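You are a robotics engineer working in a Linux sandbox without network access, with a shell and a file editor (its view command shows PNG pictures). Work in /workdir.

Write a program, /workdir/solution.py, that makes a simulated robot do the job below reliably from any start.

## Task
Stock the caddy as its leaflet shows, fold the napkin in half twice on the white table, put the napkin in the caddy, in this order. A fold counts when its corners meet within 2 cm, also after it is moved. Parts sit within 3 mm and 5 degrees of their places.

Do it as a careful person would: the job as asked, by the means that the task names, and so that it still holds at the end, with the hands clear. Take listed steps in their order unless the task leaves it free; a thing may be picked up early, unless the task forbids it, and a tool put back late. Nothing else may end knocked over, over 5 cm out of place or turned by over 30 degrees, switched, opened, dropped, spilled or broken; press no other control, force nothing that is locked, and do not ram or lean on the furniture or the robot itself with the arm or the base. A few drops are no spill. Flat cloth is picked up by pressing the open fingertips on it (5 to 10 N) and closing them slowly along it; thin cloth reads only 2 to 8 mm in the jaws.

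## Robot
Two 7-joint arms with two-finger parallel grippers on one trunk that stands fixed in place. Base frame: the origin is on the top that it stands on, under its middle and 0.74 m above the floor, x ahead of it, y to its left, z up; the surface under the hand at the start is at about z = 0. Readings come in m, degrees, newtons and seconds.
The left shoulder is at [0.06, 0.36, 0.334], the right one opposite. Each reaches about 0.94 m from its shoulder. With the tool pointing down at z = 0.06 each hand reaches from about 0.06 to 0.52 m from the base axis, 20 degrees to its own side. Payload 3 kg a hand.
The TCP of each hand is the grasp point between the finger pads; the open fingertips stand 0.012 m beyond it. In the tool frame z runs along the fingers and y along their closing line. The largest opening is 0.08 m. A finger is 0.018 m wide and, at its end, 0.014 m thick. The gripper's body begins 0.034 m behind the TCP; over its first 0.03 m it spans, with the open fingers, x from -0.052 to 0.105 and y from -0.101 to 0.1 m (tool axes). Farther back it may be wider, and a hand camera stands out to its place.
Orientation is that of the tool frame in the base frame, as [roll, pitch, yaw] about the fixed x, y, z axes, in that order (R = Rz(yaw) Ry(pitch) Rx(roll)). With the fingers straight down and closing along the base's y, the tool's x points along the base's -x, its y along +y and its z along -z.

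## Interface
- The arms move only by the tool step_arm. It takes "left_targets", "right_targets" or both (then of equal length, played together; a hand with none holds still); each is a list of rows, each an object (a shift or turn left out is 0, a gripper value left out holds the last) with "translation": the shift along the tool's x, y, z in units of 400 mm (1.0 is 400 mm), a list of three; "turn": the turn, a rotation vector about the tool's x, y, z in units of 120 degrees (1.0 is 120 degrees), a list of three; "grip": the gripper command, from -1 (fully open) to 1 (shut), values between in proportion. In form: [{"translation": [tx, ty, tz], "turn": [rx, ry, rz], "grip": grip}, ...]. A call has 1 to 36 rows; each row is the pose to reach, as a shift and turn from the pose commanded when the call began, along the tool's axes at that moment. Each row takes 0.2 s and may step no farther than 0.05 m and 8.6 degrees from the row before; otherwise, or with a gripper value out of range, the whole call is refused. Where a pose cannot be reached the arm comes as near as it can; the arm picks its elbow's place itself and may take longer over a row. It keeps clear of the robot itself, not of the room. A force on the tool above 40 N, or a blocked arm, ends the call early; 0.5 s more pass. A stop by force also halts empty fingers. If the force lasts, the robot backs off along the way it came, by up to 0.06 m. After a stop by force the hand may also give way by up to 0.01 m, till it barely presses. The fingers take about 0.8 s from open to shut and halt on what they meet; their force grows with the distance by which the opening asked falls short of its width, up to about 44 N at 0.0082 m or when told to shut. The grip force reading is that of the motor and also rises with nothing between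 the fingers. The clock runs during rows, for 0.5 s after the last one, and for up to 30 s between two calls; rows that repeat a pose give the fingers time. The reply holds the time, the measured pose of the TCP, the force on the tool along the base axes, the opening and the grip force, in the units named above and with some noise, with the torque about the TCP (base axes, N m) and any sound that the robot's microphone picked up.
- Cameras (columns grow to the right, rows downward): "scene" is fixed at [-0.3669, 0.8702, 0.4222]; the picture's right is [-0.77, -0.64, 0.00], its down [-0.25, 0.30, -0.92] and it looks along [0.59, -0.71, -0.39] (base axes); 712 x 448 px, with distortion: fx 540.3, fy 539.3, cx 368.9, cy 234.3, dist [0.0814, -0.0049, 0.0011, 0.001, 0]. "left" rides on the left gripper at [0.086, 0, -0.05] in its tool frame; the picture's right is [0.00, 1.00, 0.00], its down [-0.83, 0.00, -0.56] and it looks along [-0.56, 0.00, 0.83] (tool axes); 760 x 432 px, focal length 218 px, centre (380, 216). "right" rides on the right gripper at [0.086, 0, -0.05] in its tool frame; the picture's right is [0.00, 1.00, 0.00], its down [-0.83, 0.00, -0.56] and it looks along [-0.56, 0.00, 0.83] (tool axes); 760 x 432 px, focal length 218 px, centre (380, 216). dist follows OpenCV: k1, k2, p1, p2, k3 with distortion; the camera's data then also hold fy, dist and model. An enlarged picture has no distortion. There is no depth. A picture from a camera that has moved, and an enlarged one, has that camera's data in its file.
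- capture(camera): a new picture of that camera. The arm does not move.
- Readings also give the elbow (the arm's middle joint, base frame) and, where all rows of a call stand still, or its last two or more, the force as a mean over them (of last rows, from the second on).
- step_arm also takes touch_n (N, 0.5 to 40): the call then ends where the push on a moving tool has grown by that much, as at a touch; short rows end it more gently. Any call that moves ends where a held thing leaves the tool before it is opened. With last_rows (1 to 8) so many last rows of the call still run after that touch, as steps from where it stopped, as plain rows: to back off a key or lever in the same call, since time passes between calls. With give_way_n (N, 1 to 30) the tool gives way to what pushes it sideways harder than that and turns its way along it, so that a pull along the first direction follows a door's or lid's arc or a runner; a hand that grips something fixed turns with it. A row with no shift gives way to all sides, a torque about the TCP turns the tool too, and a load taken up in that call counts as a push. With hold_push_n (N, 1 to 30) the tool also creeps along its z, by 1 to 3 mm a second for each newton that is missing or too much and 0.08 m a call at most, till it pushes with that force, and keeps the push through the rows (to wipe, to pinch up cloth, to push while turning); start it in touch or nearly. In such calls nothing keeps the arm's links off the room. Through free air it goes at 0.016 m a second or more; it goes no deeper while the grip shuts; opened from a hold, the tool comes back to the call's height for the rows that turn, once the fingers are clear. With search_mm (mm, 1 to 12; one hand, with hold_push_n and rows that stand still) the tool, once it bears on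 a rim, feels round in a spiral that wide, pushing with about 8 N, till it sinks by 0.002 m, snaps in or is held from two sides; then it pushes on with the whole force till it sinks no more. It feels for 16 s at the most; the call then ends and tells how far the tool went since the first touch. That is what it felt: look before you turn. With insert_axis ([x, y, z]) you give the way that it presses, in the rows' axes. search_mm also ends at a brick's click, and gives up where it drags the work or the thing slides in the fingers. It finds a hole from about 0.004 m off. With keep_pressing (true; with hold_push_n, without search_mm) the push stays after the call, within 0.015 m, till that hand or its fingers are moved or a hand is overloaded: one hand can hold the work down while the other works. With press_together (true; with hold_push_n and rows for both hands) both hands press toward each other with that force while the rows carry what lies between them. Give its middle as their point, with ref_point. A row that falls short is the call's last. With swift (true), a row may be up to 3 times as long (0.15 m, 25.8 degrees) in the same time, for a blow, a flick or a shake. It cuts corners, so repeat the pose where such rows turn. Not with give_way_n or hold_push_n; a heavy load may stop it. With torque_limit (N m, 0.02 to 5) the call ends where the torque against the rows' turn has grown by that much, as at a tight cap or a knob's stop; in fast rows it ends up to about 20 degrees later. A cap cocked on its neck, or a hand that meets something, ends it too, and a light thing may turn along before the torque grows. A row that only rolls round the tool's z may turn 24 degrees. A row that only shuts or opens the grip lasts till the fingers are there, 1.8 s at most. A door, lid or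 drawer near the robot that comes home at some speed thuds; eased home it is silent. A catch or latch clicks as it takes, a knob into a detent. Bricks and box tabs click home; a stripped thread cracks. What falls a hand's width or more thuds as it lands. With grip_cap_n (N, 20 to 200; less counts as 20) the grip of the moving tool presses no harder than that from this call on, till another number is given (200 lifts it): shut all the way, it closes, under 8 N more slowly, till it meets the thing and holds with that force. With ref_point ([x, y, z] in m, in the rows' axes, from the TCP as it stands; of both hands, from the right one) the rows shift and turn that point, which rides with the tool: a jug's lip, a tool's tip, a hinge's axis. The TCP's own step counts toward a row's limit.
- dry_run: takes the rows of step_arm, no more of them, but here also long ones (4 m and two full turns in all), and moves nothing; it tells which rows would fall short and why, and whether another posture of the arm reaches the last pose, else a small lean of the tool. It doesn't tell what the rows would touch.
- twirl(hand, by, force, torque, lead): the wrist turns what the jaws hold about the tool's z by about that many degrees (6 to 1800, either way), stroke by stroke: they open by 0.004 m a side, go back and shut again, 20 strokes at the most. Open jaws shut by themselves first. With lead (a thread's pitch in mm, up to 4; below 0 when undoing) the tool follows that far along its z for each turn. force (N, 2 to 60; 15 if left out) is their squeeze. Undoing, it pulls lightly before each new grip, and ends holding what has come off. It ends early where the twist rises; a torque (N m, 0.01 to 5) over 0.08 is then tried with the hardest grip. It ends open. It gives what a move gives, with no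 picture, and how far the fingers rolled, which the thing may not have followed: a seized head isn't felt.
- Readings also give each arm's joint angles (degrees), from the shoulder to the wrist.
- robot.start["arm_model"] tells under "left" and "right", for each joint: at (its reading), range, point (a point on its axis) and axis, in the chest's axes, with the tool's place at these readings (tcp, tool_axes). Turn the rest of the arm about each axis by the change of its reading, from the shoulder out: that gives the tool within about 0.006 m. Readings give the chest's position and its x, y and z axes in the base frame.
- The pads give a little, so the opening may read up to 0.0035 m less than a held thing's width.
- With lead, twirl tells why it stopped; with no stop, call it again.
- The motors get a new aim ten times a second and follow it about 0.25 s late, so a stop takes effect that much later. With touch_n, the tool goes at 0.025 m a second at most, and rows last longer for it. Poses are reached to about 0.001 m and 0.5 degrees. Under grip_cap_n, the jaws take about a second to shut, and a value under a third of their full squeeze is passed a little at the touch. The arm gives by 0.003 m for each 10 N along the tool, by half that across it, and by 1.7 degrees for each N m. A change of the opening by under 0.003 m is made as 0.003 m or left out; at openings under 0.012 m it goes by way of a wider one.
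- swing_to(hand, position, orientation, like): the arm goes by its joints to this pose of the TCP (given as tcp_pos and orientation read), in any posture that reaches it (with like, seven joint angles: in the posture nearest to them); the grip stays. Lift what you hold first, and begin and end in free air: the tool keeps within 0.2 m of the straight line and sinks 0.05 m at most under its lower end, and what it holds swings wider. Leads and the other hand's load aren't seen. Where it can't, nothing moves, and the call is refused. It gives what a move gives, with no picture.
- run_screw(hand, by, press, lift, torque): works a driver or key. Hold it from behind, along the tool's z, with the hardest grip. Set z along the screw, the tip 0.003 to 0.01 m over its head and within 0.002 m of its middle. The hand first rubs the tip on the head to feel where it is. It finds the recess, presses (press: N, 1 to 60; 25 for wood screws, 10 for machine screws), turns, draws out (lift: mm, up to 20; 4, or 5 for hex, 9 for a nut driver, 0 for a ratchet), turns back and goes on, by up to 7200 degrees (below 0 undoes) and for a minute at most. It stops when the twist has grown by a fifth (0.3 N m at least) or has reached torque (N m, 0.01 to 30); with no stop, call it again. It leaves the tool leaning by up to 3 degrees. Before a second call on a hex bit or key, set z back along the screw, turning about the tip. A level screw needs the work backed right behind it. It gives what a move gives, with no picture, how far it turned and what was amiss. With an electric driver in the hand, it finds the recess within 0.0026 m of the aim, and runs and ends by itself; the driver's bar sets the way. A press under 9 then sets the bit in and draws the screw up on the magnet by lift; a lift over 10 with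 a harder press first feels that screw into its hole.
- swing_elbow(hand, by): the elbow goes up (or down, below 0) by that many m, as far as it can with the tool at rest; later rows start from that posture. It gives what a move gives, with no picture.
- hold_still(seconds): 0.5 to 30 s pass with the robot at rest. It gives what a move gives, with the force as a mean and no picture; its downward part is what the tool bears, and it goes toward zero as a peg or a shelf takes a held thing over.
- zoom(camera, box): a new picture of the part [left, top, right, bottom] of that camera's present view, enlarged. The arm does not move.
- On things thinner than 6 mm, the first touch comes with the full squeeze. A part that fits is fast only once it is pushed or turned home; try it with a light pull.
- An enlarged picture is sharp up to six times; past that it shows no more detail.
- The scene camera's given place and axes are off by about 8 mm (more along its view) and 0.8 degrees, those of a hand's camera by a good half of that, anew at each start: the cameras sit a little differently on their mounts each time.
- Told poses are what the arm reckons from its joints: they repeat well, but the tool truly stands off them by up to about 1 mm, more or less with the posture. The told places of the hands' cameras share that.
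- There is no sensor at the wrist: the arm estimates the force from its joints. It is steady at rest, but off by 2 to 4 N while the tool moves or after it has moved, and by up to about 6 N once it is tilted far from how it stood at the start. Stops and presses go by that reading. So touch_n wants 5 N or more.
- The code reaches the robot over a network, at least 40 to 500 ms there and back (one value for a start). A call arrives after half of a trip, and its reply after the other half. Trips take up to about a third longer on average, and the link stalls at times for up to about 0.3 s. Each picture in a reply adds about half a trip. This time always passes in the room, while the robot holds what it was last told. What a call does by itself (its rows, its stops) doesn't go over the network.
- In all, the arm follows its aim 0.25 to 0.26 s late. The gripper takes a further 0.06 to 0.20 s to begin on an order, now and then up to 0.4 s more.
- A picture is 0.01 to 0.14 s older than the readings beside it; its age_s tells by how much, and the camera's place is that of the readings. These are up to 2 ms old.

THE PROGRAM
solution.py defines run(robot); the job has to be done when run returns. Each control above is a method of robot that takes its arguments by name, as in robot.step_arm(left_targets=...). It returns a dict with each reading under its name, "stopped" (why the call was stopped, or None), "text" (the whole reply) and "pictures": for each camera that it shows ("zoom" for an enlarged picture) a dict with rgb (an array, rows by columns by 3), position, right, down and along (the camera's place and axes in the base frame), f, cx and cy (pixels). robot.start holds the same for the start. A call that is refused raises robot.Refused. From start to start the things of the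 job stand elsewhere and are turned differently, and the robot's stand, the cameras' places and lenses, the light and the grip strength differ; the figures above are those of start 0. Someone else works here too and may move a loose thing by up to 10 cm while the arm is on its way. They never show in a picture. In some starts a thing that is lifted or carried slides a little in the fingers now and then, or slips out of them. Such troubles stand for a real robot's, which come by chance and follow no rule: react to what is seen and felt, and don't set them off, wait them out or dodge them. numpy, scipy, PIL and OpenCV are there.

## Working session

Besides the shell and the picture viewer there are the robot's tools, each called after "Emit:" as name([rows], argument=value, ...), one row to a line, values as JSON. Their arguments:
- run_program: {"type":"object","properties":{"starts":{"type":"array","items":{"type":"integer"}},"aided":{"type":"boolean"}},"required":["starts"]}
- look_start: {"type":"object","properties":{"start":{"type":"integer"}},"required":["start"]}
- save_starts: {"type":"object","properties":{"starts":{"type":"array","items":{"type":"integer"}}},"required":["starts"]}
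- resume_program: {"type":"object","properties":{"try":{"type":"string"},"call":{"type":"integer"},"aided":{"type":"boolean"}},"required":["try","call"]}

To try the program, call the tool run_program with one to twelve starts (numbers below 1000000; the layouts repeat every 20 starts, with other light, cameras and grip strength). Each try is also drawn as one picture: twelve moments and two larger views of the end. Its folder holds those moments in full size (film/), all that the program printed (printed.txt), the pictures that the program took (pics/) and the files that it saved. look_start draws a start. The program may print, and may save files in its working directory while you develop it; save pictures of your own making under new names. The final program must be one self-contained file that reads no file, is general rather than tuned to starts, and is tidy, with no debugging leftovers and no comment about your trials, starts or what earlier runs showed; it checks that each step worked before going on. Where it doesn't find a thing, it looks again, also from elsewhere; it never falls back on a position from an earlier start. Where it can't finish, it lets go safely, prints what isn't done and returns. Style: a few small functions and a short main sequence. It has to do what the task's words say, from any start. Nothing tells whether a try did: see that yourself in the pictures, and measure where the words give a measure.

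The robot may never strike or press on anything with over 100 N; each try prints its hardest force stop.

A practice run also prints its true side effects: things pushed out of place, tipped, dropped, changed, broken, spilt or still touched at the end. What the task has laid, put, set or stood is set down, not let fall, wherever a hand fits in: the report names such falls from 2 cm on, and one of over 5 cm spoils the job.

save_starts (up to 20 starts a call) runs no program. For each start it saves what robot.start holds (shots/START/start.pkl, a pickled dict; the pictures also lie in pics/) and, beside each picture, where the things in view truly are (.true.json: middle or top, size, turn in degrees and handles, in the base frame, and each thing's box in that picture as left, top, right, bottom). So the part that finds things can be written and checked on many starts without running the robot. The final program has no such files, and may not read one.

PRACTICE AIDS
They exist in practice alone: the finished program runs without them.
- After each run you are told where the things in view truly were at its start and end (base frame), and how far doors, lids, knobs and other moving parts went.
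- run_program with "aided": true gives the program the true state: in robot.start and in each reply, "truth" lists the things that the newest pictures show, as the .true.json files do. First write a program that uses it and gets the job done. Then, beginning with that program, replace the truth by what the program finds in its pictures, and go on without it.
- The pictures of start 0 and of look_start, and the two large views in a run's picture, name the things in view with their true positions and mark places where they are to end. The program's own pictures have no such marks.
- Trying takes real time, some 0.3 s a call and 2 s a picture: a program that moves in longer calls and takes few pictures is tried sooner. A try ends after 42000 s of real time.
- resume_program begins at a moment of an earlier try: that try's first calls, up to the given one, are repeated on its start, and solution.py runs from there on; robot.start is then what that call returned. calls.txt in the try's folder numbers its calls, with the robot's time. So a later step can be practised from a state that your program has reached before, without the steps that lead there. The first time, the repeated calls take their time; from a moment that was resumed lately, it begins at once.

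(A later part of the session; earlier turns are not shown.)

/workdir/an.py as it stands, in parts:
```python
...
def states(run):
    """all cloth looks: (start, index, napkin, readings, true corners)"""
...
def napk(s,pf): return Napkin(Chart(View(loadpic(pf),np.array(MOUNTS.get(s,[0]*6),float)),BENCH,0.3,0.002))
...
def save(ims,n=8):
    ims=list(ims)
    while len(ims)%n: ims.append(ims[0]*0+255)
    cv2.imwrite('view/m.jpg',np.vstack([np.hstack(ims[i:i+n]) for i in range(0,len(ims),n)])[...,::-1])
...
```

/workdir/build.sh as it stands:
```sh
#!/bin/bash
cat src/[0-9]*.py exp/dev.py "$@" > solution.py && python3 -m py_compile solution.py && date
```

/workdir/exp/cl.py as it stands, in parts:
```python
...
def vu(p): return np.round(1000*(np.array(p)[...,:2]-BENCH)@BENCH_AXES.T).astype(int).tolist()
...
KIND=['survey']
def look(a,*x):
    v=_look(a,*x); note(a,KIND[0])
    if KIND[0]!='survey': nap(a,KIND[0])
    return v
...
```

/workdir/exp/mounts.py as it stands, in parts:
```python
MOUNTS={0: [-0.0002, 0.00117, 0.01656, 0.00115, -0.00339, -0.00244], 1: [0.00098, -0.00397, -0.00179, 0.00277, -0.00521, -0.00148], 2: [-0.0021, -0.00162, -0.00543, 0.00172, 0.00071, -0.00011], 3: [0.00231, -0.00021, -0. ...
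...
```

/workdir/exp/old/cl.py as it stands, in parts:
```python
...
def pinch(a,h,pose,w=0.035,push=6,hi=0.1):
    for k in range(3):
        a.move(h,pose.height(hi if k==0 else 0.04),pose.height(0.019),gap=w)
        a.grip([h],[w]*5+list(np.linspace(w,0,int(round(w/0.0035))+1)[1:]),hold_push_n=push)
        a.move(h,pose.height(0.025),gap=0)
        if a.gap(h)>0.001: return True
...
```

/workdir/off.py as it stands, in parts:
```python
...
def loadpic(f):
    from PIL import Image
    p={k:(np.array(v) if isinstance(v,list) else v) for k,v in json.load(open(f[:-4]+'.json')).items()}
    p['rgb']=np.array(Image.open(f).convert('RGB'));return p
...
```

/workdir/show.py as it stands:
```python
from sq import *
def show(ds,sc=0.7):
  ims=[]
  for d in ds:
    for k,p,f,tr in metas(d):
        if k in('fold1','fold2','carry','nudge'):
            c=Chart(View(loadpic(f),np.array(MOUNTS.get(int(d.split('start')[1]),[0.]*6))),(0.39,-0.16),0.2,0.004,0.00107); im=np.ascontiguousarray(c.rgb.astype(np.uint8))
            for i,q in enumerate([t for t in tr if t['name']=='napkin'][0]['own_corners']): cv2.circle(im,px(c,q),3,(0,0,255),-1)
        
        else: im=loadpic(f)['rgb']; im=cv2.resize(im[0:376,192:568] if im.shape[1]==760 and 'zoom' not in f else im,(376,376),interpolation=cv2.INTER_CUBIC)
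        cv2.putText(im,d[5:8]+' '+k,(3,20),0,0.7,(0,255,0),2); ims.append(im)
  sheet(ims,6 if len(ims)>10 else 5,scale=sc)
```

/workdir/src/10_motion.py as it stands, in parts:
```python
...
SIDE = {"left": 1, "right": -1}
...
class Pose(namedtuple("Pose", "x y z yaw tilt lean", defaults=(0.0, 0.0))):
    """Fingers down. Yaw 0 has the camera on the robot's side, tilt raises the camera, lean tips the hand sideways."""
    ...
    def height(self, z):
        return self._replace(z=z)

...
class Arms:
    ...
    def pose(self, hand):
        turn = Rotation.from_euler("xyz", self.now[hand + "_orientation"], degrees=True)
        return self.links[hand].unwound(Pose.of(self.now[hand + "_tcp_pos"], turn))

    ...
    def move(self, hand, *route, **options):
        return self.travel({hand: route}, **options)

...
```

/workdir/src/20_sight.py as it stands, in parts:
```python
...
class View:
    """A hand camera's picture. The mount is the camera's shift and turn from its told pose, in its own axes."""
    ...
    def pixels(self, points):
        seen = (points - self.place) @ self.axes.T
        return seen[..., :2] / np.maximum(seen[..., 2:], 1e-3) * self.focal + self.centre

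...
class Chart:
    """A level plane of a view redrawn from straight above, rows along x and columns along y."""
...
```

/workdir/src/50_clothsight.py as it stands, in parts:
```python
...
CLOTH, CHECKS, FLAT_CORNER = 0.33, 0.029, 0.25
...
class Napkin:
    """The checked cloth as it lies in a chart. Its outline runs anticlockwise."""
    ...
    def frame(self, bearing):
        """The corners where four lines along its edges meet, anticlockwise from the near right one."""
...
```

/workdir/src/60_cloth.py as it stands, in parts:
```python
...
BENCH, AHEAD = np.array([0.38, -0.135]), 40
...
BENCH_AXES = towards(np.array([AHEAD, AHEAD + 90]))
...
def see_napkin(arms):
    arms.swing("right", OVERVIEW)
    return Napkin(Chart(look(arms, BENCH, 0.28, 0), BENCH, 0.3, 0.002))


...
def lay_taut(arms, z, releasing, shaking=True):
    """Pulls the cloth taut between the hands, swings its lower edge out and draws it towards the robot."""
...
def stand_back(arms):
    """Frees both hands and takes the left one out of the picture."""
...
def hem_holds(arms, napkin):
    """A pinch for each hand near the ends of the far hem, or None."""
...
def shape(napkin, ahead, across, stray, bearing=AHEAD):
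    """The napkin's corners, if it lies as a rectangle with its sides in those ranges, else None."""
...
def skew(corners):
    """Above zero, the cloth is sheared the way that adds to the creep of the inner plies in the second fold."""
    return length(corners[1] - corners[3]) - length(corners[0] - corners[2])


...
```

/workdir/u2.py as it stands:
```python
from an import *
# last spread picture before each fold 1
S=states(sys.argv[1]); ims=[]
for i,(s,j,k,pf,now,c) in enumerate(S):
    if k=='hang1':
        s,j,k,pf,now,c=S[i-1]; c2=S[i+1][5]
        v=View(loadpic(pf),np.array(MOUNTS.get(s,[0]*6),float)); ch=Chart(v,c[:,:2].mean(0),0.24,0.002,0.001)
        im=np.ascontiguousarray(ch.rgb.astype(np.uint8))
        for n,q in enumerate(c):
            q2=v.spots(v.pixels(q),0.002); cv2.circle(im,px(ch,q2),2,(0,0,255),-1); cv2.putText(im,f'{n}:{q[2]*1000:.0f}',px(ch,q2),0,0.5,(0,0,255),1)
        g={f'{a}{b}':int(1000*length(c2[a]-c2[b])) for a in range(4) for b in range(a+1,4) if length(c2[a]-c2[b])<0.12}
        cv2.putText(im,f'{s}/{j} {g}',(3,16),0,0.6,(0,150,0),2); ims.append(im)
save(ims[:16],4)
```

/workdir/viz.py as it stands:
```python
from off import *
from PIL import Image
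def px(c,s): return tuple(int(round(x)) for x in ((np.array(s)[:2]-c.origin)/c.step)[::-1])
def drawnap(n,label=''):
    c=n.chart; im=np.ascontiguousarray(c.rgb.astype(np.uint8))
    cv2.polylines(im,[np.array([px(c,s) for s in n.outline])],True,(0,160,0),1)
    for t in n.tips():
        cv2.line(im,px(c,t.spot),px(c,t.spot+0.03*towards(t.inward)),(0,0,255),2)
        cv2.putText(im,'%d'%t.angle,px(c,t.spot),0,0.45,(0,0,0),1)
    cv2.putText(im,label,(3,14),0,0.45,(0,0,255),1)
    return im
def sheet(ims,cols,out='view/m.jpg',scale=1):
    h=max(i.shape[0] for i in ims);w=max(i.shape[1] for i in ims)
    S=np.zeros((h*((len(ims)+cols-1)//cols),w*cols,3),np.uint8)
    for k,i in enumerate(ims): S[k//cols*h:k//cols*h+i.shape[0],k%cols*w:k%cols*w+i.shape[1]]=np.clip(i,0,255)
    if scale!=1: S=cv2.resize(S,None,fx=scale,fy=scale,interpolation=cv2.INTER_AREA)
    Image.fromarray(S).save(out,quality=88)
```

View /workdir/view/m.jpg

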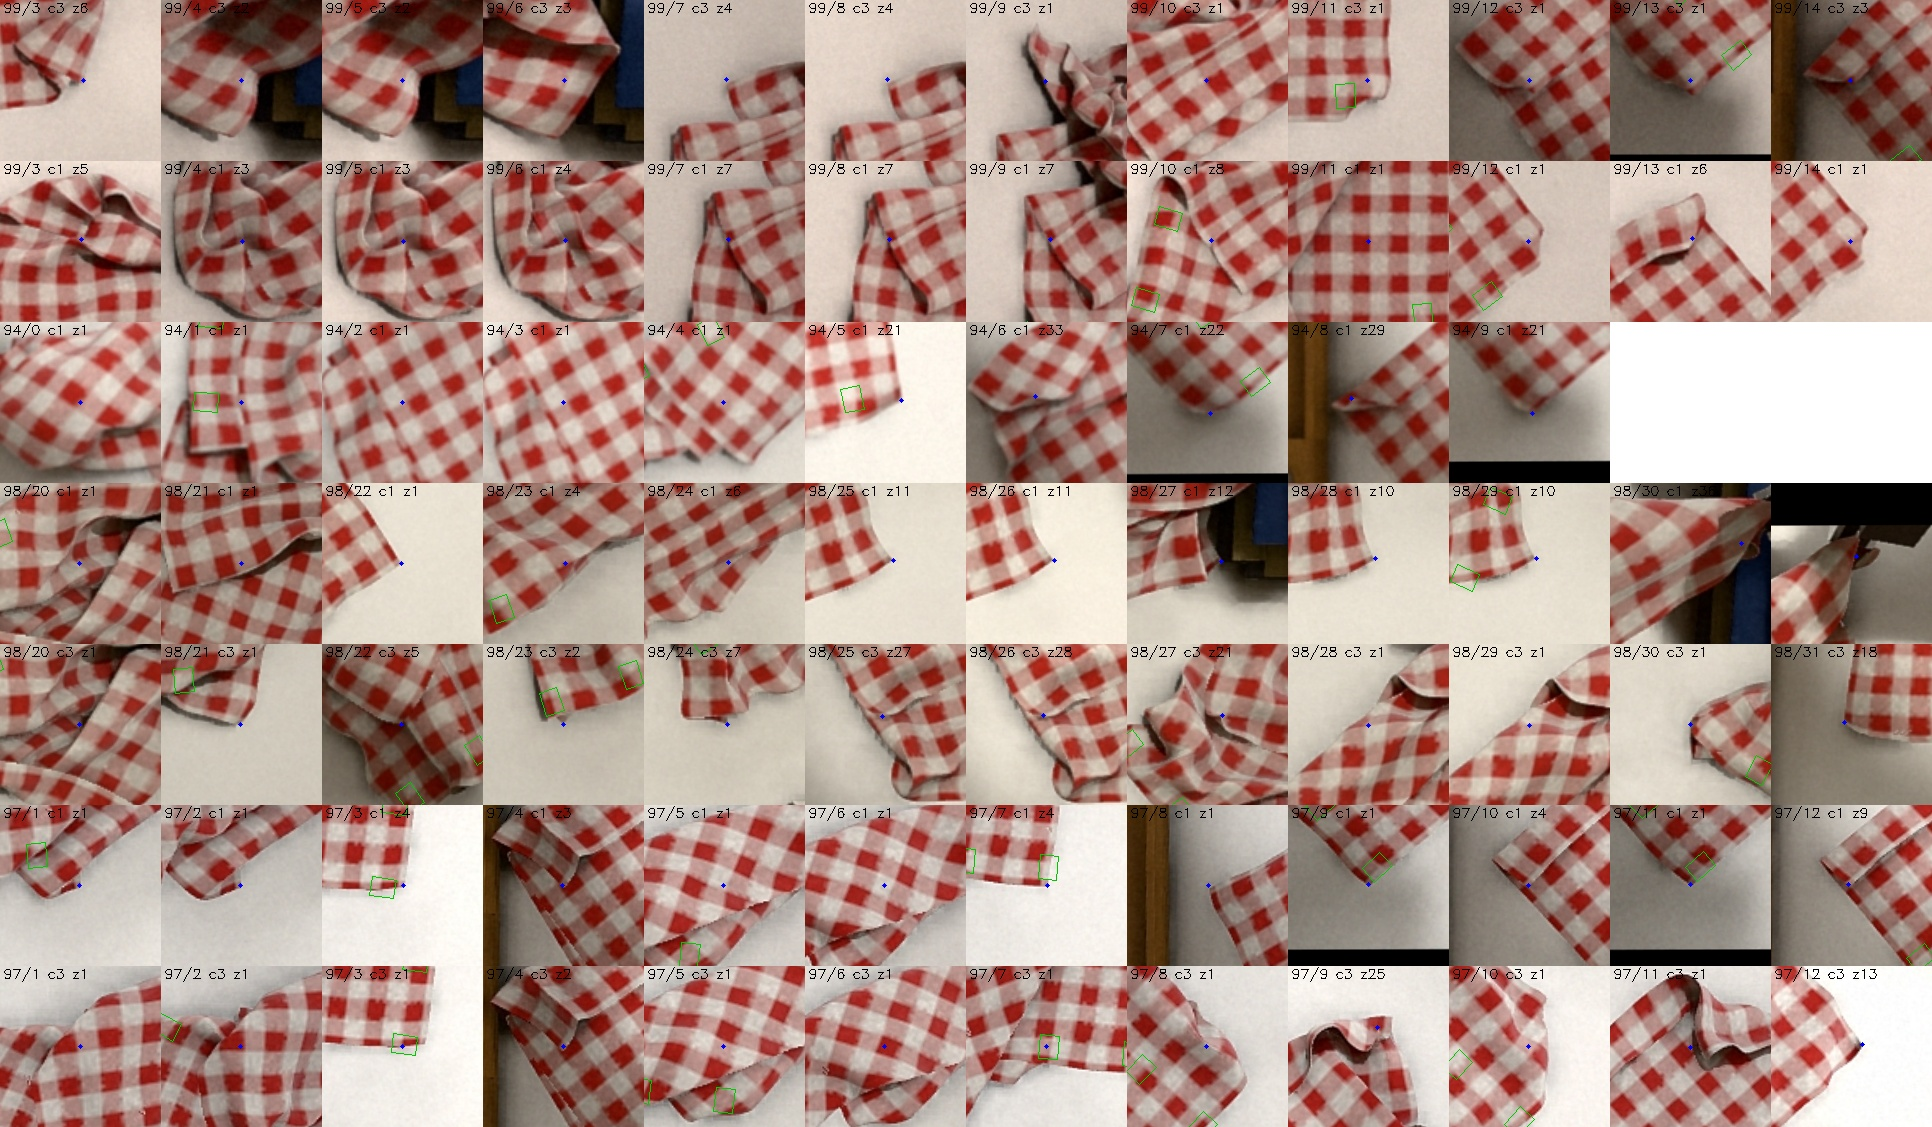

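```bash
cd /workdir && cat u13.py; python3 u13.py 108 109 112
```

```text
from an import *
# ply offsets (Tl,Tr,Br relative to Bl); u = outward over the brushed end, v = outward over the long open side
T={'fold2':[],'tray':[]}
for run in sys.argv[1].split(','):
    S=states(run)
    for st in sorted({s[0] for s in S}):
        seq=[(k,c) for s,j,k,pf,now,c in S if s==st and c is not None]; idx=None
        for i,(k,c) in enumerate(seq):
            if k=='hang1':
                a=(seq[i-1][1][:,:2]-BENCH)@BENCH_AXES.T; far=a[:,0]>a[:,0].mean(); left=a[:,1]>a[:,1].mean()
                idx=[np.flatnonzero((far==f)&(left==l))[0] for f,l in((1,1),(0,1),(0,0),(1,0))]; out=None
            if idx is None: continue
            q=c[idx]; f=lambda a,b:'(%3.0f %3.0f)'%tuple(1000*(a-b)[:2]@np.array([u,v]).T)
            if k=='fold2' and seq[i-1][0]!='fold2':
                p=seq[i-1][1][idx]; u=towards(heading(p[0]-p[3])); v=towards(heading(u)-90)
                if u@BENCH_AXES[1]<0: idx=None; continue
                out=f'{st} {idx[0]} T-B'+f(p[1],p[0])+f(p[2],p[3])
            if out and (k=='tray' or k=='fold2' and seq[i-1][0]!='fold2'):
                if k=='tray': u=np.array([0,1.]); v=np.array([1.,0])
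                out+=f' |{k[:4]} '+''.join(f(q[n],q[0]) for n in(1,2,3))+' z'+str(np.round(1000*(q[:,2]-0.006*(k=='tray'))).astype(int))+' max %.0f'%(1000*cdist(q,q).max())
                r=np.c_[(q-q[0])[:,:2]@np.array([u,v]).T,q[:,2]]
                if run=='108': r[2:,:2]+=(0.002,0.004)
                T[k].append(r)
                if k=='tray': print(out); out=None
for k,R in T.items():
    R=1000*np.array(R); print(k,len(R),'mean',R.mean(0)[1:,:2].round(1).tolist())
    for du in(0,3,5,7,9):
        print('  du',du,*['dv%d: %.1f/%.1f/%.1f'%(dv,np.mean(m:=[cdist(x,x).max() for x in R+np.array([[0,0,0],[0,0,0],[du,dv,0],[du,dv,0]])]),np.std(m),max(m)) for dv in(-2,0,2,4)])
67 2 T-B( -8  -3)( -4  -4) |fold ( -3  -7)( -9  -9)(  1 -14) z[ 3  1 14  3] max 17 |tray ( -2  -5)( -9  -8)(  0 -13) z[ 3  2 10  3] max 14
68 2 T-B( -6  -3)( -8  -6) |fold ( -6  -2)( -7  -0)( -1  -0) z[ 4  2 15  4] max 13 |tray ( -2  -2)( -7  -4)( -1 -10) z[ 5  3 14  7] max 12
69 2 T-B(-18 -19)( -8  -3) |fold (-18 -19)( -3  -6)(  4  -4) z[ 1  1 16  3] max 26 |tray ( -2  -5)( -6  -4)(  2  -6) z[ 1  1 14  6] max 15
70 2 T-B( -9  -3)(-11  -1) |fold ( -9  -3)(-10  -7)( -3 -10) z[ 2  1 14  4] max 17 |tray ( -5  -2)(-10 -13)( -4 -18) z[ 3  1 11  5] max 19
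72 2 T-B( -8  -5)( -2  -8) |fold ( -5  -6)( -1 -12)( -1 -13) z[ 3  1 13 11] max 16 |tray (  0  -2)( -7 -11)( -7 -17) z[ 3  2 11 11] max 20
73 0 T-B( -4  -1)( -8  -6) |fold ( -1  -4)(-11  -9)(  3  -6) z[ 6  2 22  9] max 23 |tray (  1  -2)(-13  -6)(  2  -9) z[ 7  3 22  9] max 24
74 2 T-B( -5   1)( -4  -5) |fold ( -5   1)( -6  -1)( -2   2) z[ 5  4 11 12] max 9 |tray ( -1   0)( -9   0)( -1  -1) z[ 7  5 10 11] max 9
76 2 T-B(-12 -21)( -2  -5) |fold (-11 -20)( -6  -5)(  1  -2) z[ 1  2 13 10] max 23 |tray (-14 -16)(-15  -4)( -2  -4) z[ 1  2 13  9] max 21
fold2 8 mean [[-7.3, -7.6], [-4.7, -2.0], [2.2, -1.8]]
  du 0 dv-2: 18.2/6.2/29.2 dv0: 18.6/6.6/30.4 dv2: 19.1/6.9/31.7 dv4: 19.9/7.3/33.0
  du 3 dv-2: 18.9/6.6/31.6 dv0: 19.3/7.0/32.8 dv2: 19.9/7.4/34.0 dv4: 20.6/7.7/35.2
  du 5 dv-2: 19.7/6.9/33.3 dv0: 20.1/7.3/34.4 dv2: 20.7/7.6/35.5 dv4: 21.4/8.0/36.8
  du 7 dv-2: 20.8/7.1/35.1 dv0: 21.1/7.5/36.1 dv2: 21.6/7.9/37.2 dv4: 22.3/8.2/38.3
  du 9 dv-2: 22.1/7.2/36.8 dv0: 22.3/7.7/37.8 dv2: 22.7/8.1/38.8 dv4: 23.3/8.5/40.0
tray 8 mean [[-3.1, -4.3], [-7.5, -2.3], [0.6, -5.8]]
  du 0 dv-2: 15.4/4.6/22.6 dv0: 15.3/4.6/22.5 dv2: 15.4/4.7/23.9 dv4: 15.8/5.0/25.4
  du 3 dv-2: 15.3/4.8/23.1 dv0: 15.1/4.9/24.4 dv2: 15.1/5.1/25.7 dv4: 15.4/5.6/27.2
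  du 5 dv-2: 15.7/4.7/24.6 dv0: 15.5/4.9/25.8 dv2: 15.5/5.2/27.1 dv4: 15.7/5.6/28.5
  du 7 dv-2: 16.6/4.6/26.2 dv0: 16.2/5.0/27.3 dv2: 16.2/5.3/28.5 dv4: 16.3/5.7/29.8
  du 9 dv-2: 17.8/4.4/27.8 dv0: 17.3/4.9/28.9 dv2: 17.1/5.4/30.0 dv4: 17.2/5.8/31.3
```

```bash
cd /workdir && python3 u13.py 109,112 | head -18; cat u2.py >/dev/null; sed -n '/MOUNT/,$p' runs/112_start97/printed.txt | grep -v "^   T " | cut -c1-150 | sed -n '/landed/,/TROUBLE/p'
```

```text
79 0 T-B( -5  -1)(-10  -1) |fold ( -6   0)( -8   5)( -4   2) z[ 2  1 12  6] max 14 |tray ( -4   1)(-11   5)( -5  -4) z[ 2  1 11  8] max 15
80 0 T-B( -6  -1)(-14  -1) |fold ( -5  -2)( -0  -4)( -6   1) z[ 1  1 10 15] max 15 |tray ( -3   1)( -9  -4)(-10  -2) z[ 2  1 16 16] max 17
82 2 T-B(-13  -3)(-13  -5) |fold (-12  -2)(-10  -1)( -9   4) z[2 1 3 2] max 12 |tray (-10   1)(-18  -3)(-12  -6) z[3 1 3 3] max 18
83 0 T-B( -5  -3)( -4  -4) |fold ( -4  -3)( -4  -4)( -2  -5) z[ 2  1 14 15] max 14 |tray ( -2  -1)( -8  -4)( -4  -7) z[ 2  1 12 14] max 14
84 2 T-B( -7   0)( -8  -3) |fold ( -7   0)(-11   4)(-10   1) z[ 4  2 15 15] max 16 |tray ( -3   1)(-12   1)(-10  -6) z[ 7  5 16 17] max 16
86 2 T-B( -6  -3)( -4  -2) |fold ( -6  -4)(-15  -1)( -6   0) z[ 2  1 17 11] max 21 |tray ( -4  -1)(-14  -7)( -5 -11) z[ 3  1 12  9] max 18
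88 2 T-B( -6  -1)( -4  -6) |fold ( -6  -1)(-14  -0)( -6   2) z[ 6  3 18  5] max 19 |tray ( -4   1)(-12  -5)( -5  -6) z[ 6  4 15  5] max 16
91 3 T-B(  5  -1)(  3   1) |fold (  4  -1)(-87 -100)(  4   6) z[1 1 8 5] max 140 |tray (  3   1)(-101 -83)(  1  -7) z[ 2  1 31  8] max 137
92 2 T-B( -6   1)( -6  -8) |fold ( -6   1)( -5  -2)(  1   5) z[ 1  1 11  4] max 11 |tray ( -2   2)( -8  -1)(  0   0) z[1 1 8 6] max 11
93 2 T-B(-11  -3)(-10  -1) |fold (-11  -2)(-10   4)( -1  -1) z[ 2  1 10  3] max 13 |tray ( -6   0)( -9  -4)( -2  -9) z[3 1 9 3] max 12
94 0 T-B( -8  -3)(-16   4) |fold ( -8  -3)( -1   3)(  4   2) z[ 1  1 18  3] max 19 |tray ( -4  -3)( -7  -2)( -2  -3) z[ 2  1 19  3] max 18
95 0 T-B(  4  -1)( -4  -8) |fold (  1   4)( -1  -4)(  1   3) z[ 4  5 15 16] max 12 |tray (  3   3)( -8  -2)(  0  -1) z[ 5  7 14 16] max 14
96 0 T-B( -4  -1)( -5  -5) |fold ( -5  -1)(-11  -2)( -6   0) z[ 4  1 14 13] max 15 |tray ( -2   0)(-14  -5)( -6  -5) z[ 5  2 15 13] max 18
99 1 T-B(  8  -8)( 21 -20) |fold (  3  -8)(-16 -11)(  4   4) z[ 1  1 16 12] max 25 |tray (  2  -3)(-24 -11)(  1  -1) z[ 1  1 15 11] max 31
101 2 T-B( -5  -5)( -8   0) |fold ( -5  -5)( -1   6)(  6   1) z[ 2  1 17  2] max 20 |tray ( -1  -4)(  3   5)(  7   1) z[ 2  1 16  3] max 18
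fold2 16 mean [[-4.4, -1.8], [-14.9, -10.7], [-1.6, 2.4]]
  du 0 dv-2: 28.9/34.3/139.5 dv0: 28.8/34.3/139.5 dv2: 29.1/34.2/139.5 dv4: 29.6/34.0/139.5
  du 3 dv-2: 28.3/34.5/139.5 dv0: 28.3/34.5/139.5 dv2: 28.6/34.4/139.5 dv4: 29.2/34.2/139.5
   landed [[78,-189],[74,-181],[69,147],[69,133]] [ 2  1  4 14] 0.027
   A0.52 687.4
   fold1 [[77,-190],[74,-181],[68,148],[68,134]] [ 2  1  3 14] 0.016
   GAPS fold1 {'01': 9, '23': 17}
   shape [167, 337, 166, 336] [1, 3, 9, 1] 6 dg 1
   slid [-4, -24] [11, -49] 5
   A0.51 707.1
   fold1 [[100,-208],[97,-199],[63,128],[65,115]] [ 2  1  4 14] 0.015
   GAPS fold1 {'01': 9, '23': 16}
   shape [168, 341, 164, 327] [2, 6, 11, 4] 8 dg -1
   reshut [('right', 0.0118, 20.0)]
   reshut [('right', 0.008, 7.7)]
   pinch ('right', [-37, -181], 45, 0, 0.0036, 20) ('left', [83, -174], 45, 33, 0.0021, 20) 734
   pinched [[97,-173],[89,-185],[69,124],[69,109]] [ 3  0  3 14] 0.024
   down [[76,83],[50,27],[66,118],[61,103]] [16  7  4 14] 0.04
   swept [[80,117],[43,25],[66,118],[69,115]] [15  6  2  2] 0.033
   brushed [[75,236],[26,160],[64,231],[67,229]] [16  7  1  1] 0.033
   brushed [[106,234],[27,183],[92,230],[94,226]] [15  3  1  1] 0.035
   A0.27 761.6
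   fold2 [[107,233],[34,175],[93,229],[94,226]] [16  5  1  1] 0.033
   GAPS fold2 {'01': 93, '02': 20, '03': 20, '12': 79, '13': 79, '23': 3}
   shape [169, 202, 169, 153] [3, 13, 15, 15] 15 dg 7
TROUBLE the napkin does not lie straight
```

```bash
cd /workdir && grep -h -B3 "   pinched" runs/10[89]_*/printed.txt runs/112_*/printed.txt | grep -E "pinch |pinched" | paste - - | cut -c1-190 | nl | head -50; grep -c pinched runs/10[89]_*/printed.txt runs/112_*/printed.txt | grep -v ":0" | tr '\n' ' ' | sed 's/runs\///g; s/\/printed.txt//g'
```

```text
     1	   pinch ('right', [-29, -185], 46, 0, 0.0024, 36) ('left', [88, -176], 46, 33, 0.0033, 36) 799	   pinched [[-76,108],[-72,84],[-50,-200],[-50,-188]] [ 1  4  2 36] 0.036
     2	   pinch ('right', [-37, -179], 44, 0, 0.0038, 29) ('left', [82, -173], 44, 33, 0.0026, 29) 491	   pinched [[95,-173],[87,-171],[78,126],[75,119]] [ 3 37  3  1] 0.037
     3	   pinch ('right', [-38, -178], 44, -1, 0.0036, 37) ('left', [82, -175], 44, 33, 0.0031, 18) 574	   pinched [[95,-175],[83,-174],[76,126],[73,119]] [ 1 25  3  2] 0.029
     4	   pinch ('right', [-35, -180], 46, 0, 0.0031, 36) ('left', [84, -170], 45, 33, 0.0031, 36) 974	   pinched [[-45,-181],[-54,-182],[-95,105],[-87,103]] [16 10  1  1] 0.027
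     5	   pinch ('right', [-36, -180], 44, 0, 0.0037, 29) ('left', [83, -174], 44, 33, 0.0025, 29) 523	   pinched [[93,-174],[91,-172],[82,124],[62,106]] [ 1 38  1  1] 0.038
     6	   pinch ('right', [-36, -179], 44, 0, 0.0041, 22) ('left', [84, -174], 44, 33, 0.0022, 22) 481	   pinched [[98,-174],[93,-172],[81,126],[78,117]] [ 2 34  3  2] 0.034
     7	   pinch ('right', [-39, -175], 46, 0, 0.0044, 21) ('left', [80, -168], 46, 33, 0.0041, 22) 1026	   pinched [[-86,106],[-59,-179],[-58,-178],[-87,107]] [11  7  1  2] 0.024
     8	   pinch ('right', [-31, -178], 46, 0, 0.0071, 7) ('left', [88, -170], 46, 33, 0.004, 24) 728	   pinched [[-82,103],[-43,-182],[-56,-182],[-74,102]] [12 20  1  8] 0.021
     9	   pinch ('right', [-38, -177], 43, 0, 0.0033, 38) ('left', [81, -174], 43, 33, 0.0026, 37) 629	   pinched [[87,-173],[85,-174],[84,124],[78,117]] [ 4 16  2  2] 0.03
    10	   pinch ('right', [-34, -182], 45, 0, 0.0031, 26) ('left', [85, -173], 45, 33, 0.0037, 26) 527	   pinched [[-78,103],[-77,103],[-46,-182],[-42,-183]] [ 2  1 15 21] 0.024
    11	   pinch ('right', [-35, -179], 44, 0, 0.0037, 16) ('left', [85, -174], 44, 33, 0.0024, 26) 989	   pinched [[73,121],[73,116],[88,-173],[90,-180]] [ 7  2  2 33] 0.033
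    12	   pinch ('right', [-37, -179], 44, 0, 0.0038, 34) ('left', [84, -175], 44, 33, 0.0034, 34) 556	   pinched [[98,-175],[100,-175],[80,125],[80,121]] [1 5 7 5] 0.02
    13	   pinch ('right', [-27, -183], 47, 0, 0.0026, 9) ('left', [93, -172], 47, 33, 0.0023, 31) 655	   pinched [[-44,-185],[-88,99],[-87,107],[-51,-185]] [26  1  3 36] 0.036
    14	   pinch ('right', [-36, -179], 45, 0, 0.0037, 31) ('left', [84, -171], 45, 33, 0.0037, 22) 737	   pinched [[96,-170],[58,107],[78,120],[100,-172]] [1 3 2 5] 0.022
    15	   pinch ('right', [-29, -183], 47, 0, 0.0029, 6) ('left', [90, -172], 48, 33, 0.0032, 36) 576	   pinched [[-92,98],[-89,99],[-53,-195],[-30,-184]] [ 1  1 31  3] 0.032
    16	   pinch ('right', [-35, -176], 44, 0, 0.0037, 39) ('left', [84, -172], 44, 33, 0.0022, 39) 746	   pinched [[78,125],[92,-175],[97,-172],[77,120]] [ 1 35  1  1] 0.035
    17	   pinch ('right', [-36, -179], 45, 0, 0.003, 44) ('left', [83, -173], 44, 33, 0.0106, 38) 985	   pinched [[74,124],[89,-177],[88,-173],[73,119]] [1 8 1 1] 0.025
    18	   pinch ('right', [-35, -179], 44, 0, 0.0035, 34) ('left', [84, -174], 44, 33, 0.002, 34) 488	   pinched [[80,-174],[94,-173],[76,133],[75,121]] [14 20  1  1] 0.022
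    19	   pinch ('right', [-39, -180], 44, 0, 0.0037, 28) ('left', [81, -173], 45, 33, 0.0033, 35) 778	   pinched [[79,120],[76,115],[90,-172],[93,-172]] [1 1 1 5] 0.022
    20	   pinch ('right', [-35, -178], 45, 0, 0.0034, 38) ('left', [83, -172], 44, 33, 0.0025, 37) 460	   pinched [[97,-172],[87,-172],[79,128],[79,122]] [ 1 14  7  5] 0.031
    21	   pinch ('right', [-33, -178], 45, 0, 0.0032, 39) ('left', [86, -172], 45, 33, 0.0032, 39) 453	   pinched [[99,-171],[99,-172],[80,127],[77,121]] [2 6 2 1] 0.022
    22	   pinch ('right', [-36, -180], 44, 0, 0.0036, 32) ('left', [83, -175], 44, 33, 0.0087, 31) 756	   pinched [[91,-179],[84,-176],[76,124],[76,118]] [ 1 20  6  4] 0.022
    23	   pinch ('right', [-36, -179], 44, 0, 0.0034, 44) ('left', [84, -175], 44, 33, 0.0023, 40) 521	   pinched [[100,-174],[77,122],[82,127],[94,-173]] [ 1  1  2 33] 0.033
    24	   pinch ('right', [-36, -176], 45, 0, 0.0031, 43) ('left', [84, -173], 45, 33, 0.0019, 44) 706	   pinched [[76,123],[89,-180],[94,-173],[78,119]] [1 1 2 1] 0.027
    25	   pinch ('right', [-38, -178], 44, 0, 0.0035, 31) ('left', [81, -174], 43, 33, 0.0023, 26) 476	   pinched [[90,-174],[93,-177],[77,122],[78,117]] [ 1 36  1  1] 0.036
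    26	   pinch ('right', [-35, -177], 44, 0, 0.0044, 18) ('left', [84, -173], 44, 33, 0.0024, 28) 556	   pinched [[97,-173],[92,-172],[76,131],[74,121]] [ 1 36  2  1] 0.036
    27	   pinch ('right', [-36, -180], 44, 0, 0.0034, 45) ('left', [83, -174], 44, 33, 0.0022, 45) 547	   pinched [[79,124],[90,-173],[93,-174],[76,117]] [ 1 35  1  1] 0.035
    28	   pinch ('right', [-37, -177], 44, 0, 0.0036, 21) ('left', [83, -173], 44, 33, 0.0034, 21) 856	   pinched [[75,112],[96,-172],[87,-172],[73,116]] [ 9  4  2 11] 0.02
    29	   pinch ('right', [-39, -178], 44, 0, 0.0037, 35) ('left', [81, -178], 44, 33, 0.0031, 30) 788	   pinched [[80,120],[92,-179],[86,-178],[79,115]] [6 4 1 1] 0.021
    30	   pinch ('right', [-37, -181], 45, 0, 0.0036, 20) ('left', [83, -174], 45, 33, 0.0021, 20) 734	   pinched [[97,-173],[89,-185],[69,124],[69,109]] [ 3  0  3 14] 0.024
    31	   pinch ('right', [-36, -181], 45, 0, 0.0029, 5) ('left', [84, -176], 45, 33, 0.003, 21) 723	   pinched [[70,118],[78,109],[98,-175],[79,-177]] [ 1  1 13  0] 0.032
108_start66:1 108_start67:1 108_start68:2 108_start69:1 108_start70:2 108_start71:1 108_start72:1 108_start73:2 108_start74:1 108_start75:1 108_start76:1 108_start77:1 109_start79:1 109_start80:1 109_start82:1 109_start83:1 109_start84:1 109_start86:1 109_start88:1 112_start101:1 112_start91:1 112_start92:1 112_start93:1 112_start94:1 112_start95:1 112_start96:1 112_start97:1 112_start99:1 
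```

```bash
cd /workdir && cat > u17.py <<'E'
from an import *
import io,contextlib
for run in sys.argv[1:]:
    S=states(run)
    for st in sorted({s[0] for s in S}):
        out=[]
        for s,j,k,pf,now,c in S:
            if s!=st: continue
            if k=='hang1': out.append('FOLD'); continue
            if k!='spread' or c is None or now['left_finger_gap']<0.03: continue
            try: n=napk(s,pf)
            except Exception: continue
            if n.area<0.72*CLOTH**2: out.append('.'); continue
            a=(c[:,:2]-BENCH)@BENCH_AXES.T; fl=np.argmax(a[:,0]+a[:,1])
            with contextlib.redirect_stdout(io.StringIO()):
                q=n.frame(AHEAD); ok=shape(n,(0.278,0.335),(0.316,0.342),0.018) is not None
                ok2=shape(n,(0.278,0.335),(0.316,0.342),0.012) is not None
            out.append(f"{'N' if fl%2==0 else 'o'}{1000*skew(q):.0f}{'**' if ok2 else '*' if ok else ''}")
        print(run,st,' '.join(out))
E
python3 u17.py 108 109 112
```

```text
108 66 . . . . N-3 o11 N0* o10** FOLD . .
108 67 . o-2 N-8** FOLD . . . . . o11 N-3** FOLD
108 68 . o30 N-34 o-5* N-5** FOLD . o21 N-16 o0** FOLD . . .
108 69 . o-1 N-11** FOLD . . . . . .
108 70 . o13 N-16** FOLD . . N11** o-4 N-2* o-5** FOLD .
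108 71 . . . . o12 N0 o10** FOLD . . . . .
108 72 . . N-1** FOLD . . . .
108 73 . . N5** o-2** FOLD . . o-27 N-14** FOLD
108 74 . o-30 N-11* o-1 N-9** FOLD . . . . . o-1
108 75 . . o18 N-28 o12 N-5* o1* FOLD . . . N5 o12**
108 76 . . . . o4 N-7** FOLD . . . .
108 77 . o-33 N2** FOLD . . .
109 79 . . . . . o43 N-11** FOLD
109 80 . o-23 N-16 . . . . . o-9 N2* o-5 N-11* FOLD
109 81 . . . . . . N-29 . . .
109 82 . o26 N-17** FOLD
109 83 . . . . N-30 o-2 N-10 o-1 N-8** FOLD
109 84 . o-10 N-8** FOLD
109 85 . . . . . . N9 o-5** FOLD . . o-10 N10
109 86 . o-36 N-10** FOLD
109 87 . . . . . . . N-32 . . . . .
109 88 . o-21 N-1** FOLD . o-28 N14 o6 N-16** FOLD
112 90 . . . N8 o23 . . . . . . . . . . .
112 91 . . . N-19 o7** N-3 o5** FOLD
112 92 . o-6 N-6** FOLD
112 93 . o8 N-16** FOLD
112 94 . . o43 N-9* o7** N-10** FOLD
112 95 . . . . . . . o3 N1** FOLD
112 96 . . . o3 . o-20 o-16 N-14 o14** N-11** FOLD
112 97 . . o18 N-6 o-22 N-15 o11** FOLD . . . . . o7 . .
112 98 . o20 N-7 . . . . . . . . . . . . o20 N-15** FOLD
112 99 . . . . o13 N-9* o6* FOLD
112 100 . . . . . N-13 . . . . . N1* o12** N-23** o14*
112 101 . . N-22 o12** N-9** FOLD
```

```bash
cd /workdir; python3 - <<'E'
import pickle
M=pickle.load(open('runs/112_start92/meta.pkl','rb'))
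print([(m[0],m[1]) for m in M if m[1]!='survey'])
E
grep -n zoom runs/112_start92/calls.txt | tail -12; cat rs.sh
```

```text
[(161, 'spread'), (172, 'spread'), (182, 'spread'), (196, 'spread'), (210, 'spread'), (224, 'spread'), (232, 'hang1'), (239, 'fold1'), (250, 'fold1'), (270, 'fold2'), (291, 'fold3'), (297, 'pinch3'), (303, 'tray')]
196:196 339.4 s zoom
210:210 373.1 s zoom
224:224 403.1 s zoom
239:239 433.4 s zoom
250:250 452.7 s zoom
270:270 501.4 s zoom
283:283 527.4 s zoom
285:285 531.0 s zoom
287:287 534.5 s zoom
289:289 537.9 s zoom
291:291 541.3 s zoom
303:303 568.4 s zoom
#!/bin/bash
date; for d in runs/$1*; do echo $d; grep -E -v "^[. ]*$|^   T " $d/printed.txt | cut -c1-250; done; rm -f view/m.jpg; python3 -c "
from show import *
show(sorted(glob.glob('runs/$1*')),${2:-0.62})"
```

```bash
cd /workdir && cat > exp/w1.py <<'E'
def closeups(a,tag):
    stand_back(a); n=see_napkin(a); q=n.frame(AHEAD); print(tag,vu(q))
    for z,r in((0.04,0.025),(0.12,0.04),(0.12,0.12)):
        m=q.mean(0); a.move('right',Pose(m[0]+0.043,m[1],z,0,34)); look(a,m,r,0)
    return n
def main(a):
    global CAP
    CAP=a.now['time_s']+120; a.mount=np.array(MOUNTS[92]); KIND[0]='spread'
    n=closeups(a,'first')
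    a.move('right',a.pose('right').height(0.2))
    pinch(a,hem_holds(a,n)); lay_taut(a,0.022,SIDE,shaking=False)
    closeups(a,'second')
E
./build.sh exp/mounts.py exp/cl.py exp/w1.py
```

```text
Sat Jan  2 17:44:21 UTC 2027
```

Emit:
resume_program(try="112_start92", call=224, aided=true)

```text
start 92: the program ran to its end; ended at 452 s after 29 calls; force stops 0; side effects: none; picture: runs/113_start92/film.png
truly, at the start (base frame, m): white salt shaker middle [0.402, -0.447, 0.04], turned 90.0 degrees; black pepper shaker middle [0.402, -0.52, 0.04], turned 90.0 degrees; hot sauce bottle middle [0.402, -0.593, 0.064], turned -90.0 degrees; honey pot middle [0.328, -0.56, 0.031], turned 90.0 degrees; honey pot lid middle [0.328, -0.48, 0.021], turned 90.0 degrees; steel shaker cap middle [0.254, -0.447, 0.014], turned 90.0 degrees; steel shaker cap middle [0.254, -0.52, 0.014], turned 90.0 degrees; black sauce cap middle [0.254, -0.593, 0.015], turned 90.0 degrees; napkin middle [0.411, -0.239, 0.024], its own corners [[0.364, -0.354, 0.004], [0.411, -0.261, 0.001], [0.502, -0.132, 0.001], [0.342, -0.228, 0.006]], 22% lying open; white table top [0.365, -0.085, 0.0], turned -90.0 degrees; caddy top [0.328, -0.52, 0.006], turned -90.0 degrees; wooden table caddy middle [0.357, -0.52, 0.011], turned -90.0 degrees; leaflet middle [0.625, 0.179, 0.133], turned -93.0 degrees
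truly, at the end (base frame, m): white salt shaker middle [0.478, -0.432, 0.04], turned 91.0 degrees; black pepper shaker middle [0.478, -0.49, 0.04], turned 90.0 degrees; hot sauce bottle middle [0.478, -0.549, 0.064], turned -90.0 degrees; honey pot middle [0.479, -0.606, 0.031], turned 91.0 degrees; honey pot lid middle [0.48, -0.606, 0.065], turned 90.0 degrees; steel shaker cap middle [0.478, -0.432, 0.072], turned 90.0 degrees; steel shaker cap middle [0.478, -0.49, 0.072], turned 90.0 degrees; black sauce cap middle [0.478, -0.549, 0.115], turned 90.0 degrees; napkin middle [0.389, -0.148, 0.002], its own corners [[0.621, -0.166, 0.001], [0.418, -0.337, 0.009], [0.207, -0.091, 0.01], [0.4, 0.079, 0.005]], 89% lying open; white table top [0.365, -0.085, 0.0], turned -90.0 degrees; caddy top [0.329, -0.52, 0.006], turned -90.0 degrees; blue shorts middle [0.334, 0.352, 0.04], its own corners (two of the hem, then the upper outer ends) [[0.391, 0.168, 0.034], [0.407, 0.186, 0.042], [0.487, 0.3, 0.033], [0.487, 0.289, 0.042]], the middle of its top edge [0.495, 0.48, 0.048], 33% lying open; folded beige shorts middle [0.346, 0.325, 0.024], turned -89.0 degrees; folded grey shorts middle [0.338, 0.322, 0.008], turned -91.0 degrees; leaflet middle [0.625, 0.179, 0.133], turned -93.0 degrees; wooden table caddy middle [0.358, -0.52, 0.011], turned -90.0 degrees
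```

```bash
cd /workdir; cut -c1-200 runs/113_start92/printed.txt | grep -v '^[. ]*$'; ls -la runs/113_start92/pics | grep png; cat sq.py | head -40
```

```text
   T spread [[-97, -185], [172, -168], [159, 157], [-103, 144]] z [ 8  1  1 11] open 0.9 top 0.011
first [[-126, -189], [168, -172], [162, 152], [-134, 145]]
   T spread [[-97, -185], [172, -168], [159, 157], [-103, 144]] z [ 8  1  1 11] open 0.9 top 0.011
   T spread [[-97, -185], [172, -168], [159, 157], [-103, 144]] z [ 8  1  1 11] open 0.9 top 0.011
   T spread [[-97, -185], [172, -168], [159, 157], [-103, 144]] z [ 8  1  1 11] open 0.9 top 0.011
   hem [171, -167] [155, 156] 323
   pinch ('right', [133, -153], -47, 0, 0.002, 28) ('left', [124, 137], -47, 0, 0.002, 30) 428
   taut 0.302 [-3, 3]
   T spread [[165, -179], [-101, -179], [-104, 145], [153, 151]] z [ 1  9 10  5] open 0.89 top 0.02
second [[-130, -184], [168, -181], [152, 153], [-138, 138]]
   T spread [[165, -179], [-101, -179], [-104, 145], [153, 151]] z [ 1  9 10  5] open 0.89 top 0.02
   T spread [[165, -179], [-101, -179], [-104, 145], [153, 151]] z [ 1  9 10  5] open 0.89 top 0.02
   T spread [[165, -179], [-101, -179], [-104, 145], [153, 151]] z [ 1  9 10  5] open 0.89 top 0.02
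real 126.14977717399597 18:00:59
-rw-r--r-- 1 agent agent 523039 Jan  1  1970 264_zoom.png
-rw-r--r-- 1 agent agent 524577 Jan  1  1970 267_zoom.png
-rw-r--r-- 1 agent agent 422067 Jan  1  1970 269_zoom.png
-rw-r--r-- 1 agent agent 436387 Jan  1  1970 271_zoom.png
-rw-r--r-- 1 agent agent 512827 Jan  1  1970 273_zoom.png
-rw-r--r-- 1 agent agent 525927 Jan  1  1970 289_zoom.png
-rw-r--r-- 1 agent agent 421351 Jan  1  1970 291_zoom.png
-rw-r--r-- 1 agent agent 439505 Jan  1  1970 294_zoom.png
-rw-r--r-- 1 agent agent 513318 Jan  1  1970 296_zoom.png
from viz import *
def seq(d,kinds=None,sel=slice(None),reach=0.3,step=0.002,mid=(0.38,-0.135)):
    ims=[]
    for k,p,f,tr in [m for m in metas(d) if m[0]!='survey' and (kinds is None or m[0] in kinds)][sel]:
        v=View(loadpic(f),np.zeros(6)); c=Chart(v,mid,reach,0.002,step)
        im=np.ascontiguousarray(c.rgb.astype(np.uint8))
        for t in [t for t in tr or [] if t['name']=='napkin']:
            for i,q in enumerate(t['own_corners']):
                cv2.circle(im,px(c,q),3,(0,0,255),1); cv2.putText(im,str(i),px(c,q),0,0.45,(0,0,255),1)
        cv2.putText(im,d.split('_')[-1]+' '+f.split('/')[-1][:3]+' '+k,(3,12),0,0.4,(0,255,0),1); ims.append(im)
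    return ims
def drawg(im,c,g,col):
    if g is None: return
    a,b=towards(g.yaw+90)*0.03,towards(g.yaw+180)*0.025
    cv2.line(im,px(c,g.spot-a),px(c,g.spot+a),col,5); cv2.line(im,px(c,g.spot),px(c,g.spot+b),col,2)
def napof(d,i,s=None):
    k,p,f,tr=[m for m in metas(d) if m[0]!='survey'][i]
    return Napkin(Chart(View(loadpic(f),np.array(MOUNTS.get(int(d.split('start')[1]),[0]*6),float)),BENCH,0.3,0.002))
def pinches(d):
    L=pickle.load(open(d+'/log.pkl','rb')); out=[]
    for i,(n,kw,now) in enumerate(L):
        if n=='step_arm' and kw.get('hold_push_n')==8:
            b=L[i-1][2]
            for h in SIDE:
                if h+'_targets' in kw:
                    yaw=(Rotation.from_euler('xyz',b[h+'_orientation'],degrees=True)*FLIP).as_euler('xyz',degrees=True)[2]
                    out.append((i,h,Pose(*b[h+'_tcp_pos'],yaw),now[h+'_finger_gap']))
    return out
def story(d,kinds=('spread','fold1','fold2','carry'),reach=0.28,step=0.002,mid=(0.36,-0.135)):
    M=[m for m in pickle.load(open(d+'/meta.pkl','rb'))]; ms=[(a[0],)+b for a,b in zip(M,metas(d)) if b[0] in kinds]; P=pinches(d); ims=[]
    for j,(n,k,p,f,tr) in enumerate(ms):
        c=Chart(View(loadpic(f),np.array(MOUNTS.get(int(d.split('start')[1]),[0]*6),float)),mid,reach,0.002,step)
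        im=np.ascontiguousarray(c.rgb.astype(np.uint8)); nx=ms[j+1][0] if j+1<len(ms) else 1e9
        for i,h,g,gap in P:
            if n<=i<nx:
                a=towards(g.yaw+90)*0.03; cv2.line(im,px(c,g.spot-a),px(c,g.spot+a),(0,200,0) if gap>0.0011 else (0,0,0),3)
        for t in [t for t in tr or [] if t['name']=='napkin']:
            for i,q in enumerate(t['own_corners']):
                cv2.circle(im,px(c,q),3,(0,0,255),-1); cv2.putText(im,str(i),px(c,q),0,0.55,(0,0,255),2)
        cv2.putText(im,d.split('start')[-1]+' '+k,(3,16),0,0.6,(0,0,0),2); ims.append(im)
```

```bash
cd /workdir && python3 - <<'E'
import cv2,numpy as np
P='runs/113_start92/pics/%s_zoom.png'
ims=[cv2.imread(P%n) for n in('269','271','291','294')]
print([i.shape for i in ims])
h=min(i.shape[0] for i in ims); w=min(i.shape[1] for i in ims)
ims=[i[:h,:w] for i in ims]
cv2.imwrite('view/m.png',np.vstack([np.hstack(ims[:2]),np.hstack(ims[2:])]))
E
```

```text
[(432, 760, 3), (432, 760, 3), (432, 760, 3), (432, 760, 3)]
```

View /workdir/view/m.png

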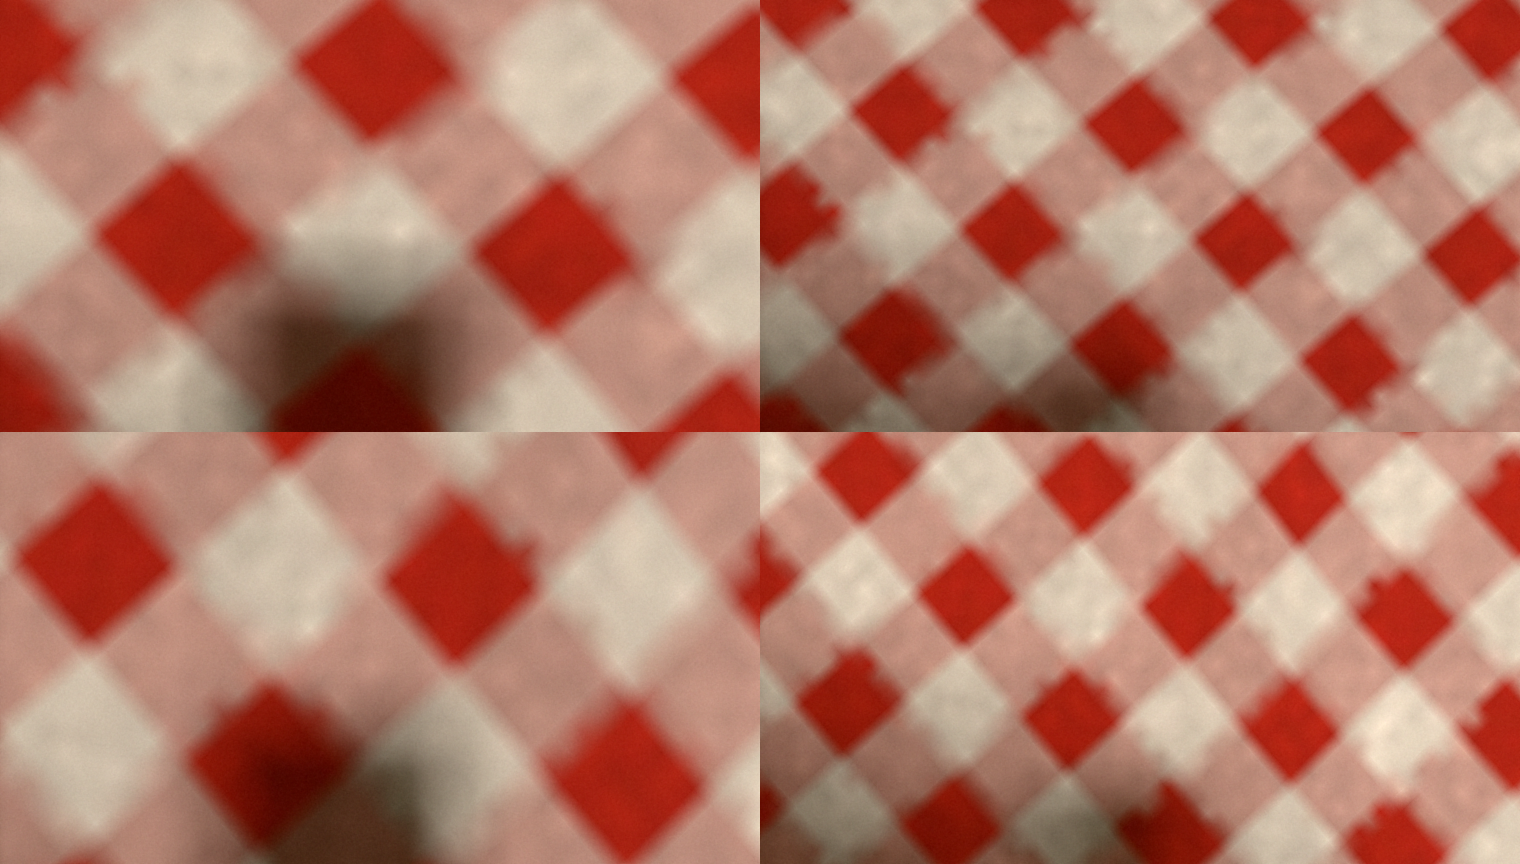

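```bash
cd /workdir && cat > u18.py <<'E'
from an import *
d='runs/113_start92'; ims=[]
def rect(v,q,N=760,pad=0.0):
    u=np.linspace(-pad,1+pad,N); a,b=np.meshgrid(u,u,indexing='ij')  # a: far->near rows, b: left->right
    fl,fr,nl,nr=q[2],q[1],q[3],q[0]
    P=(1-a)[...,None]*((1-b)[...,None]*fl+b[...,None]*fr)+a[...,None]*((1-b)[...,None]*nl+b[...,None]*nr)
    return cv2.remap(v.rgb,v.pixels(np.dstack([P,np.full(a.shape,0.001)])).astype(np.float32),None,cv2.INTER_CUBIC)
if __name__=='__main__':
  for n0,n1 in(('267','273'),('289','296')):
    f=lambda n:View(loadpic(f'{d}/pics/{n}_zoom.png'),np.array(MOUNTS[92]))
    q=Napkin(Chart(f(n0),BENCH,0.3,0.002)).frame(AHEAD)
    ims+=[np.clip(rect(f(n),q,pad=0.03),0,255).astype(np.uint8) for n in(n0,n1)]
  save(ims,2)
E
python3 u18.py
```

```text
(no output)
```

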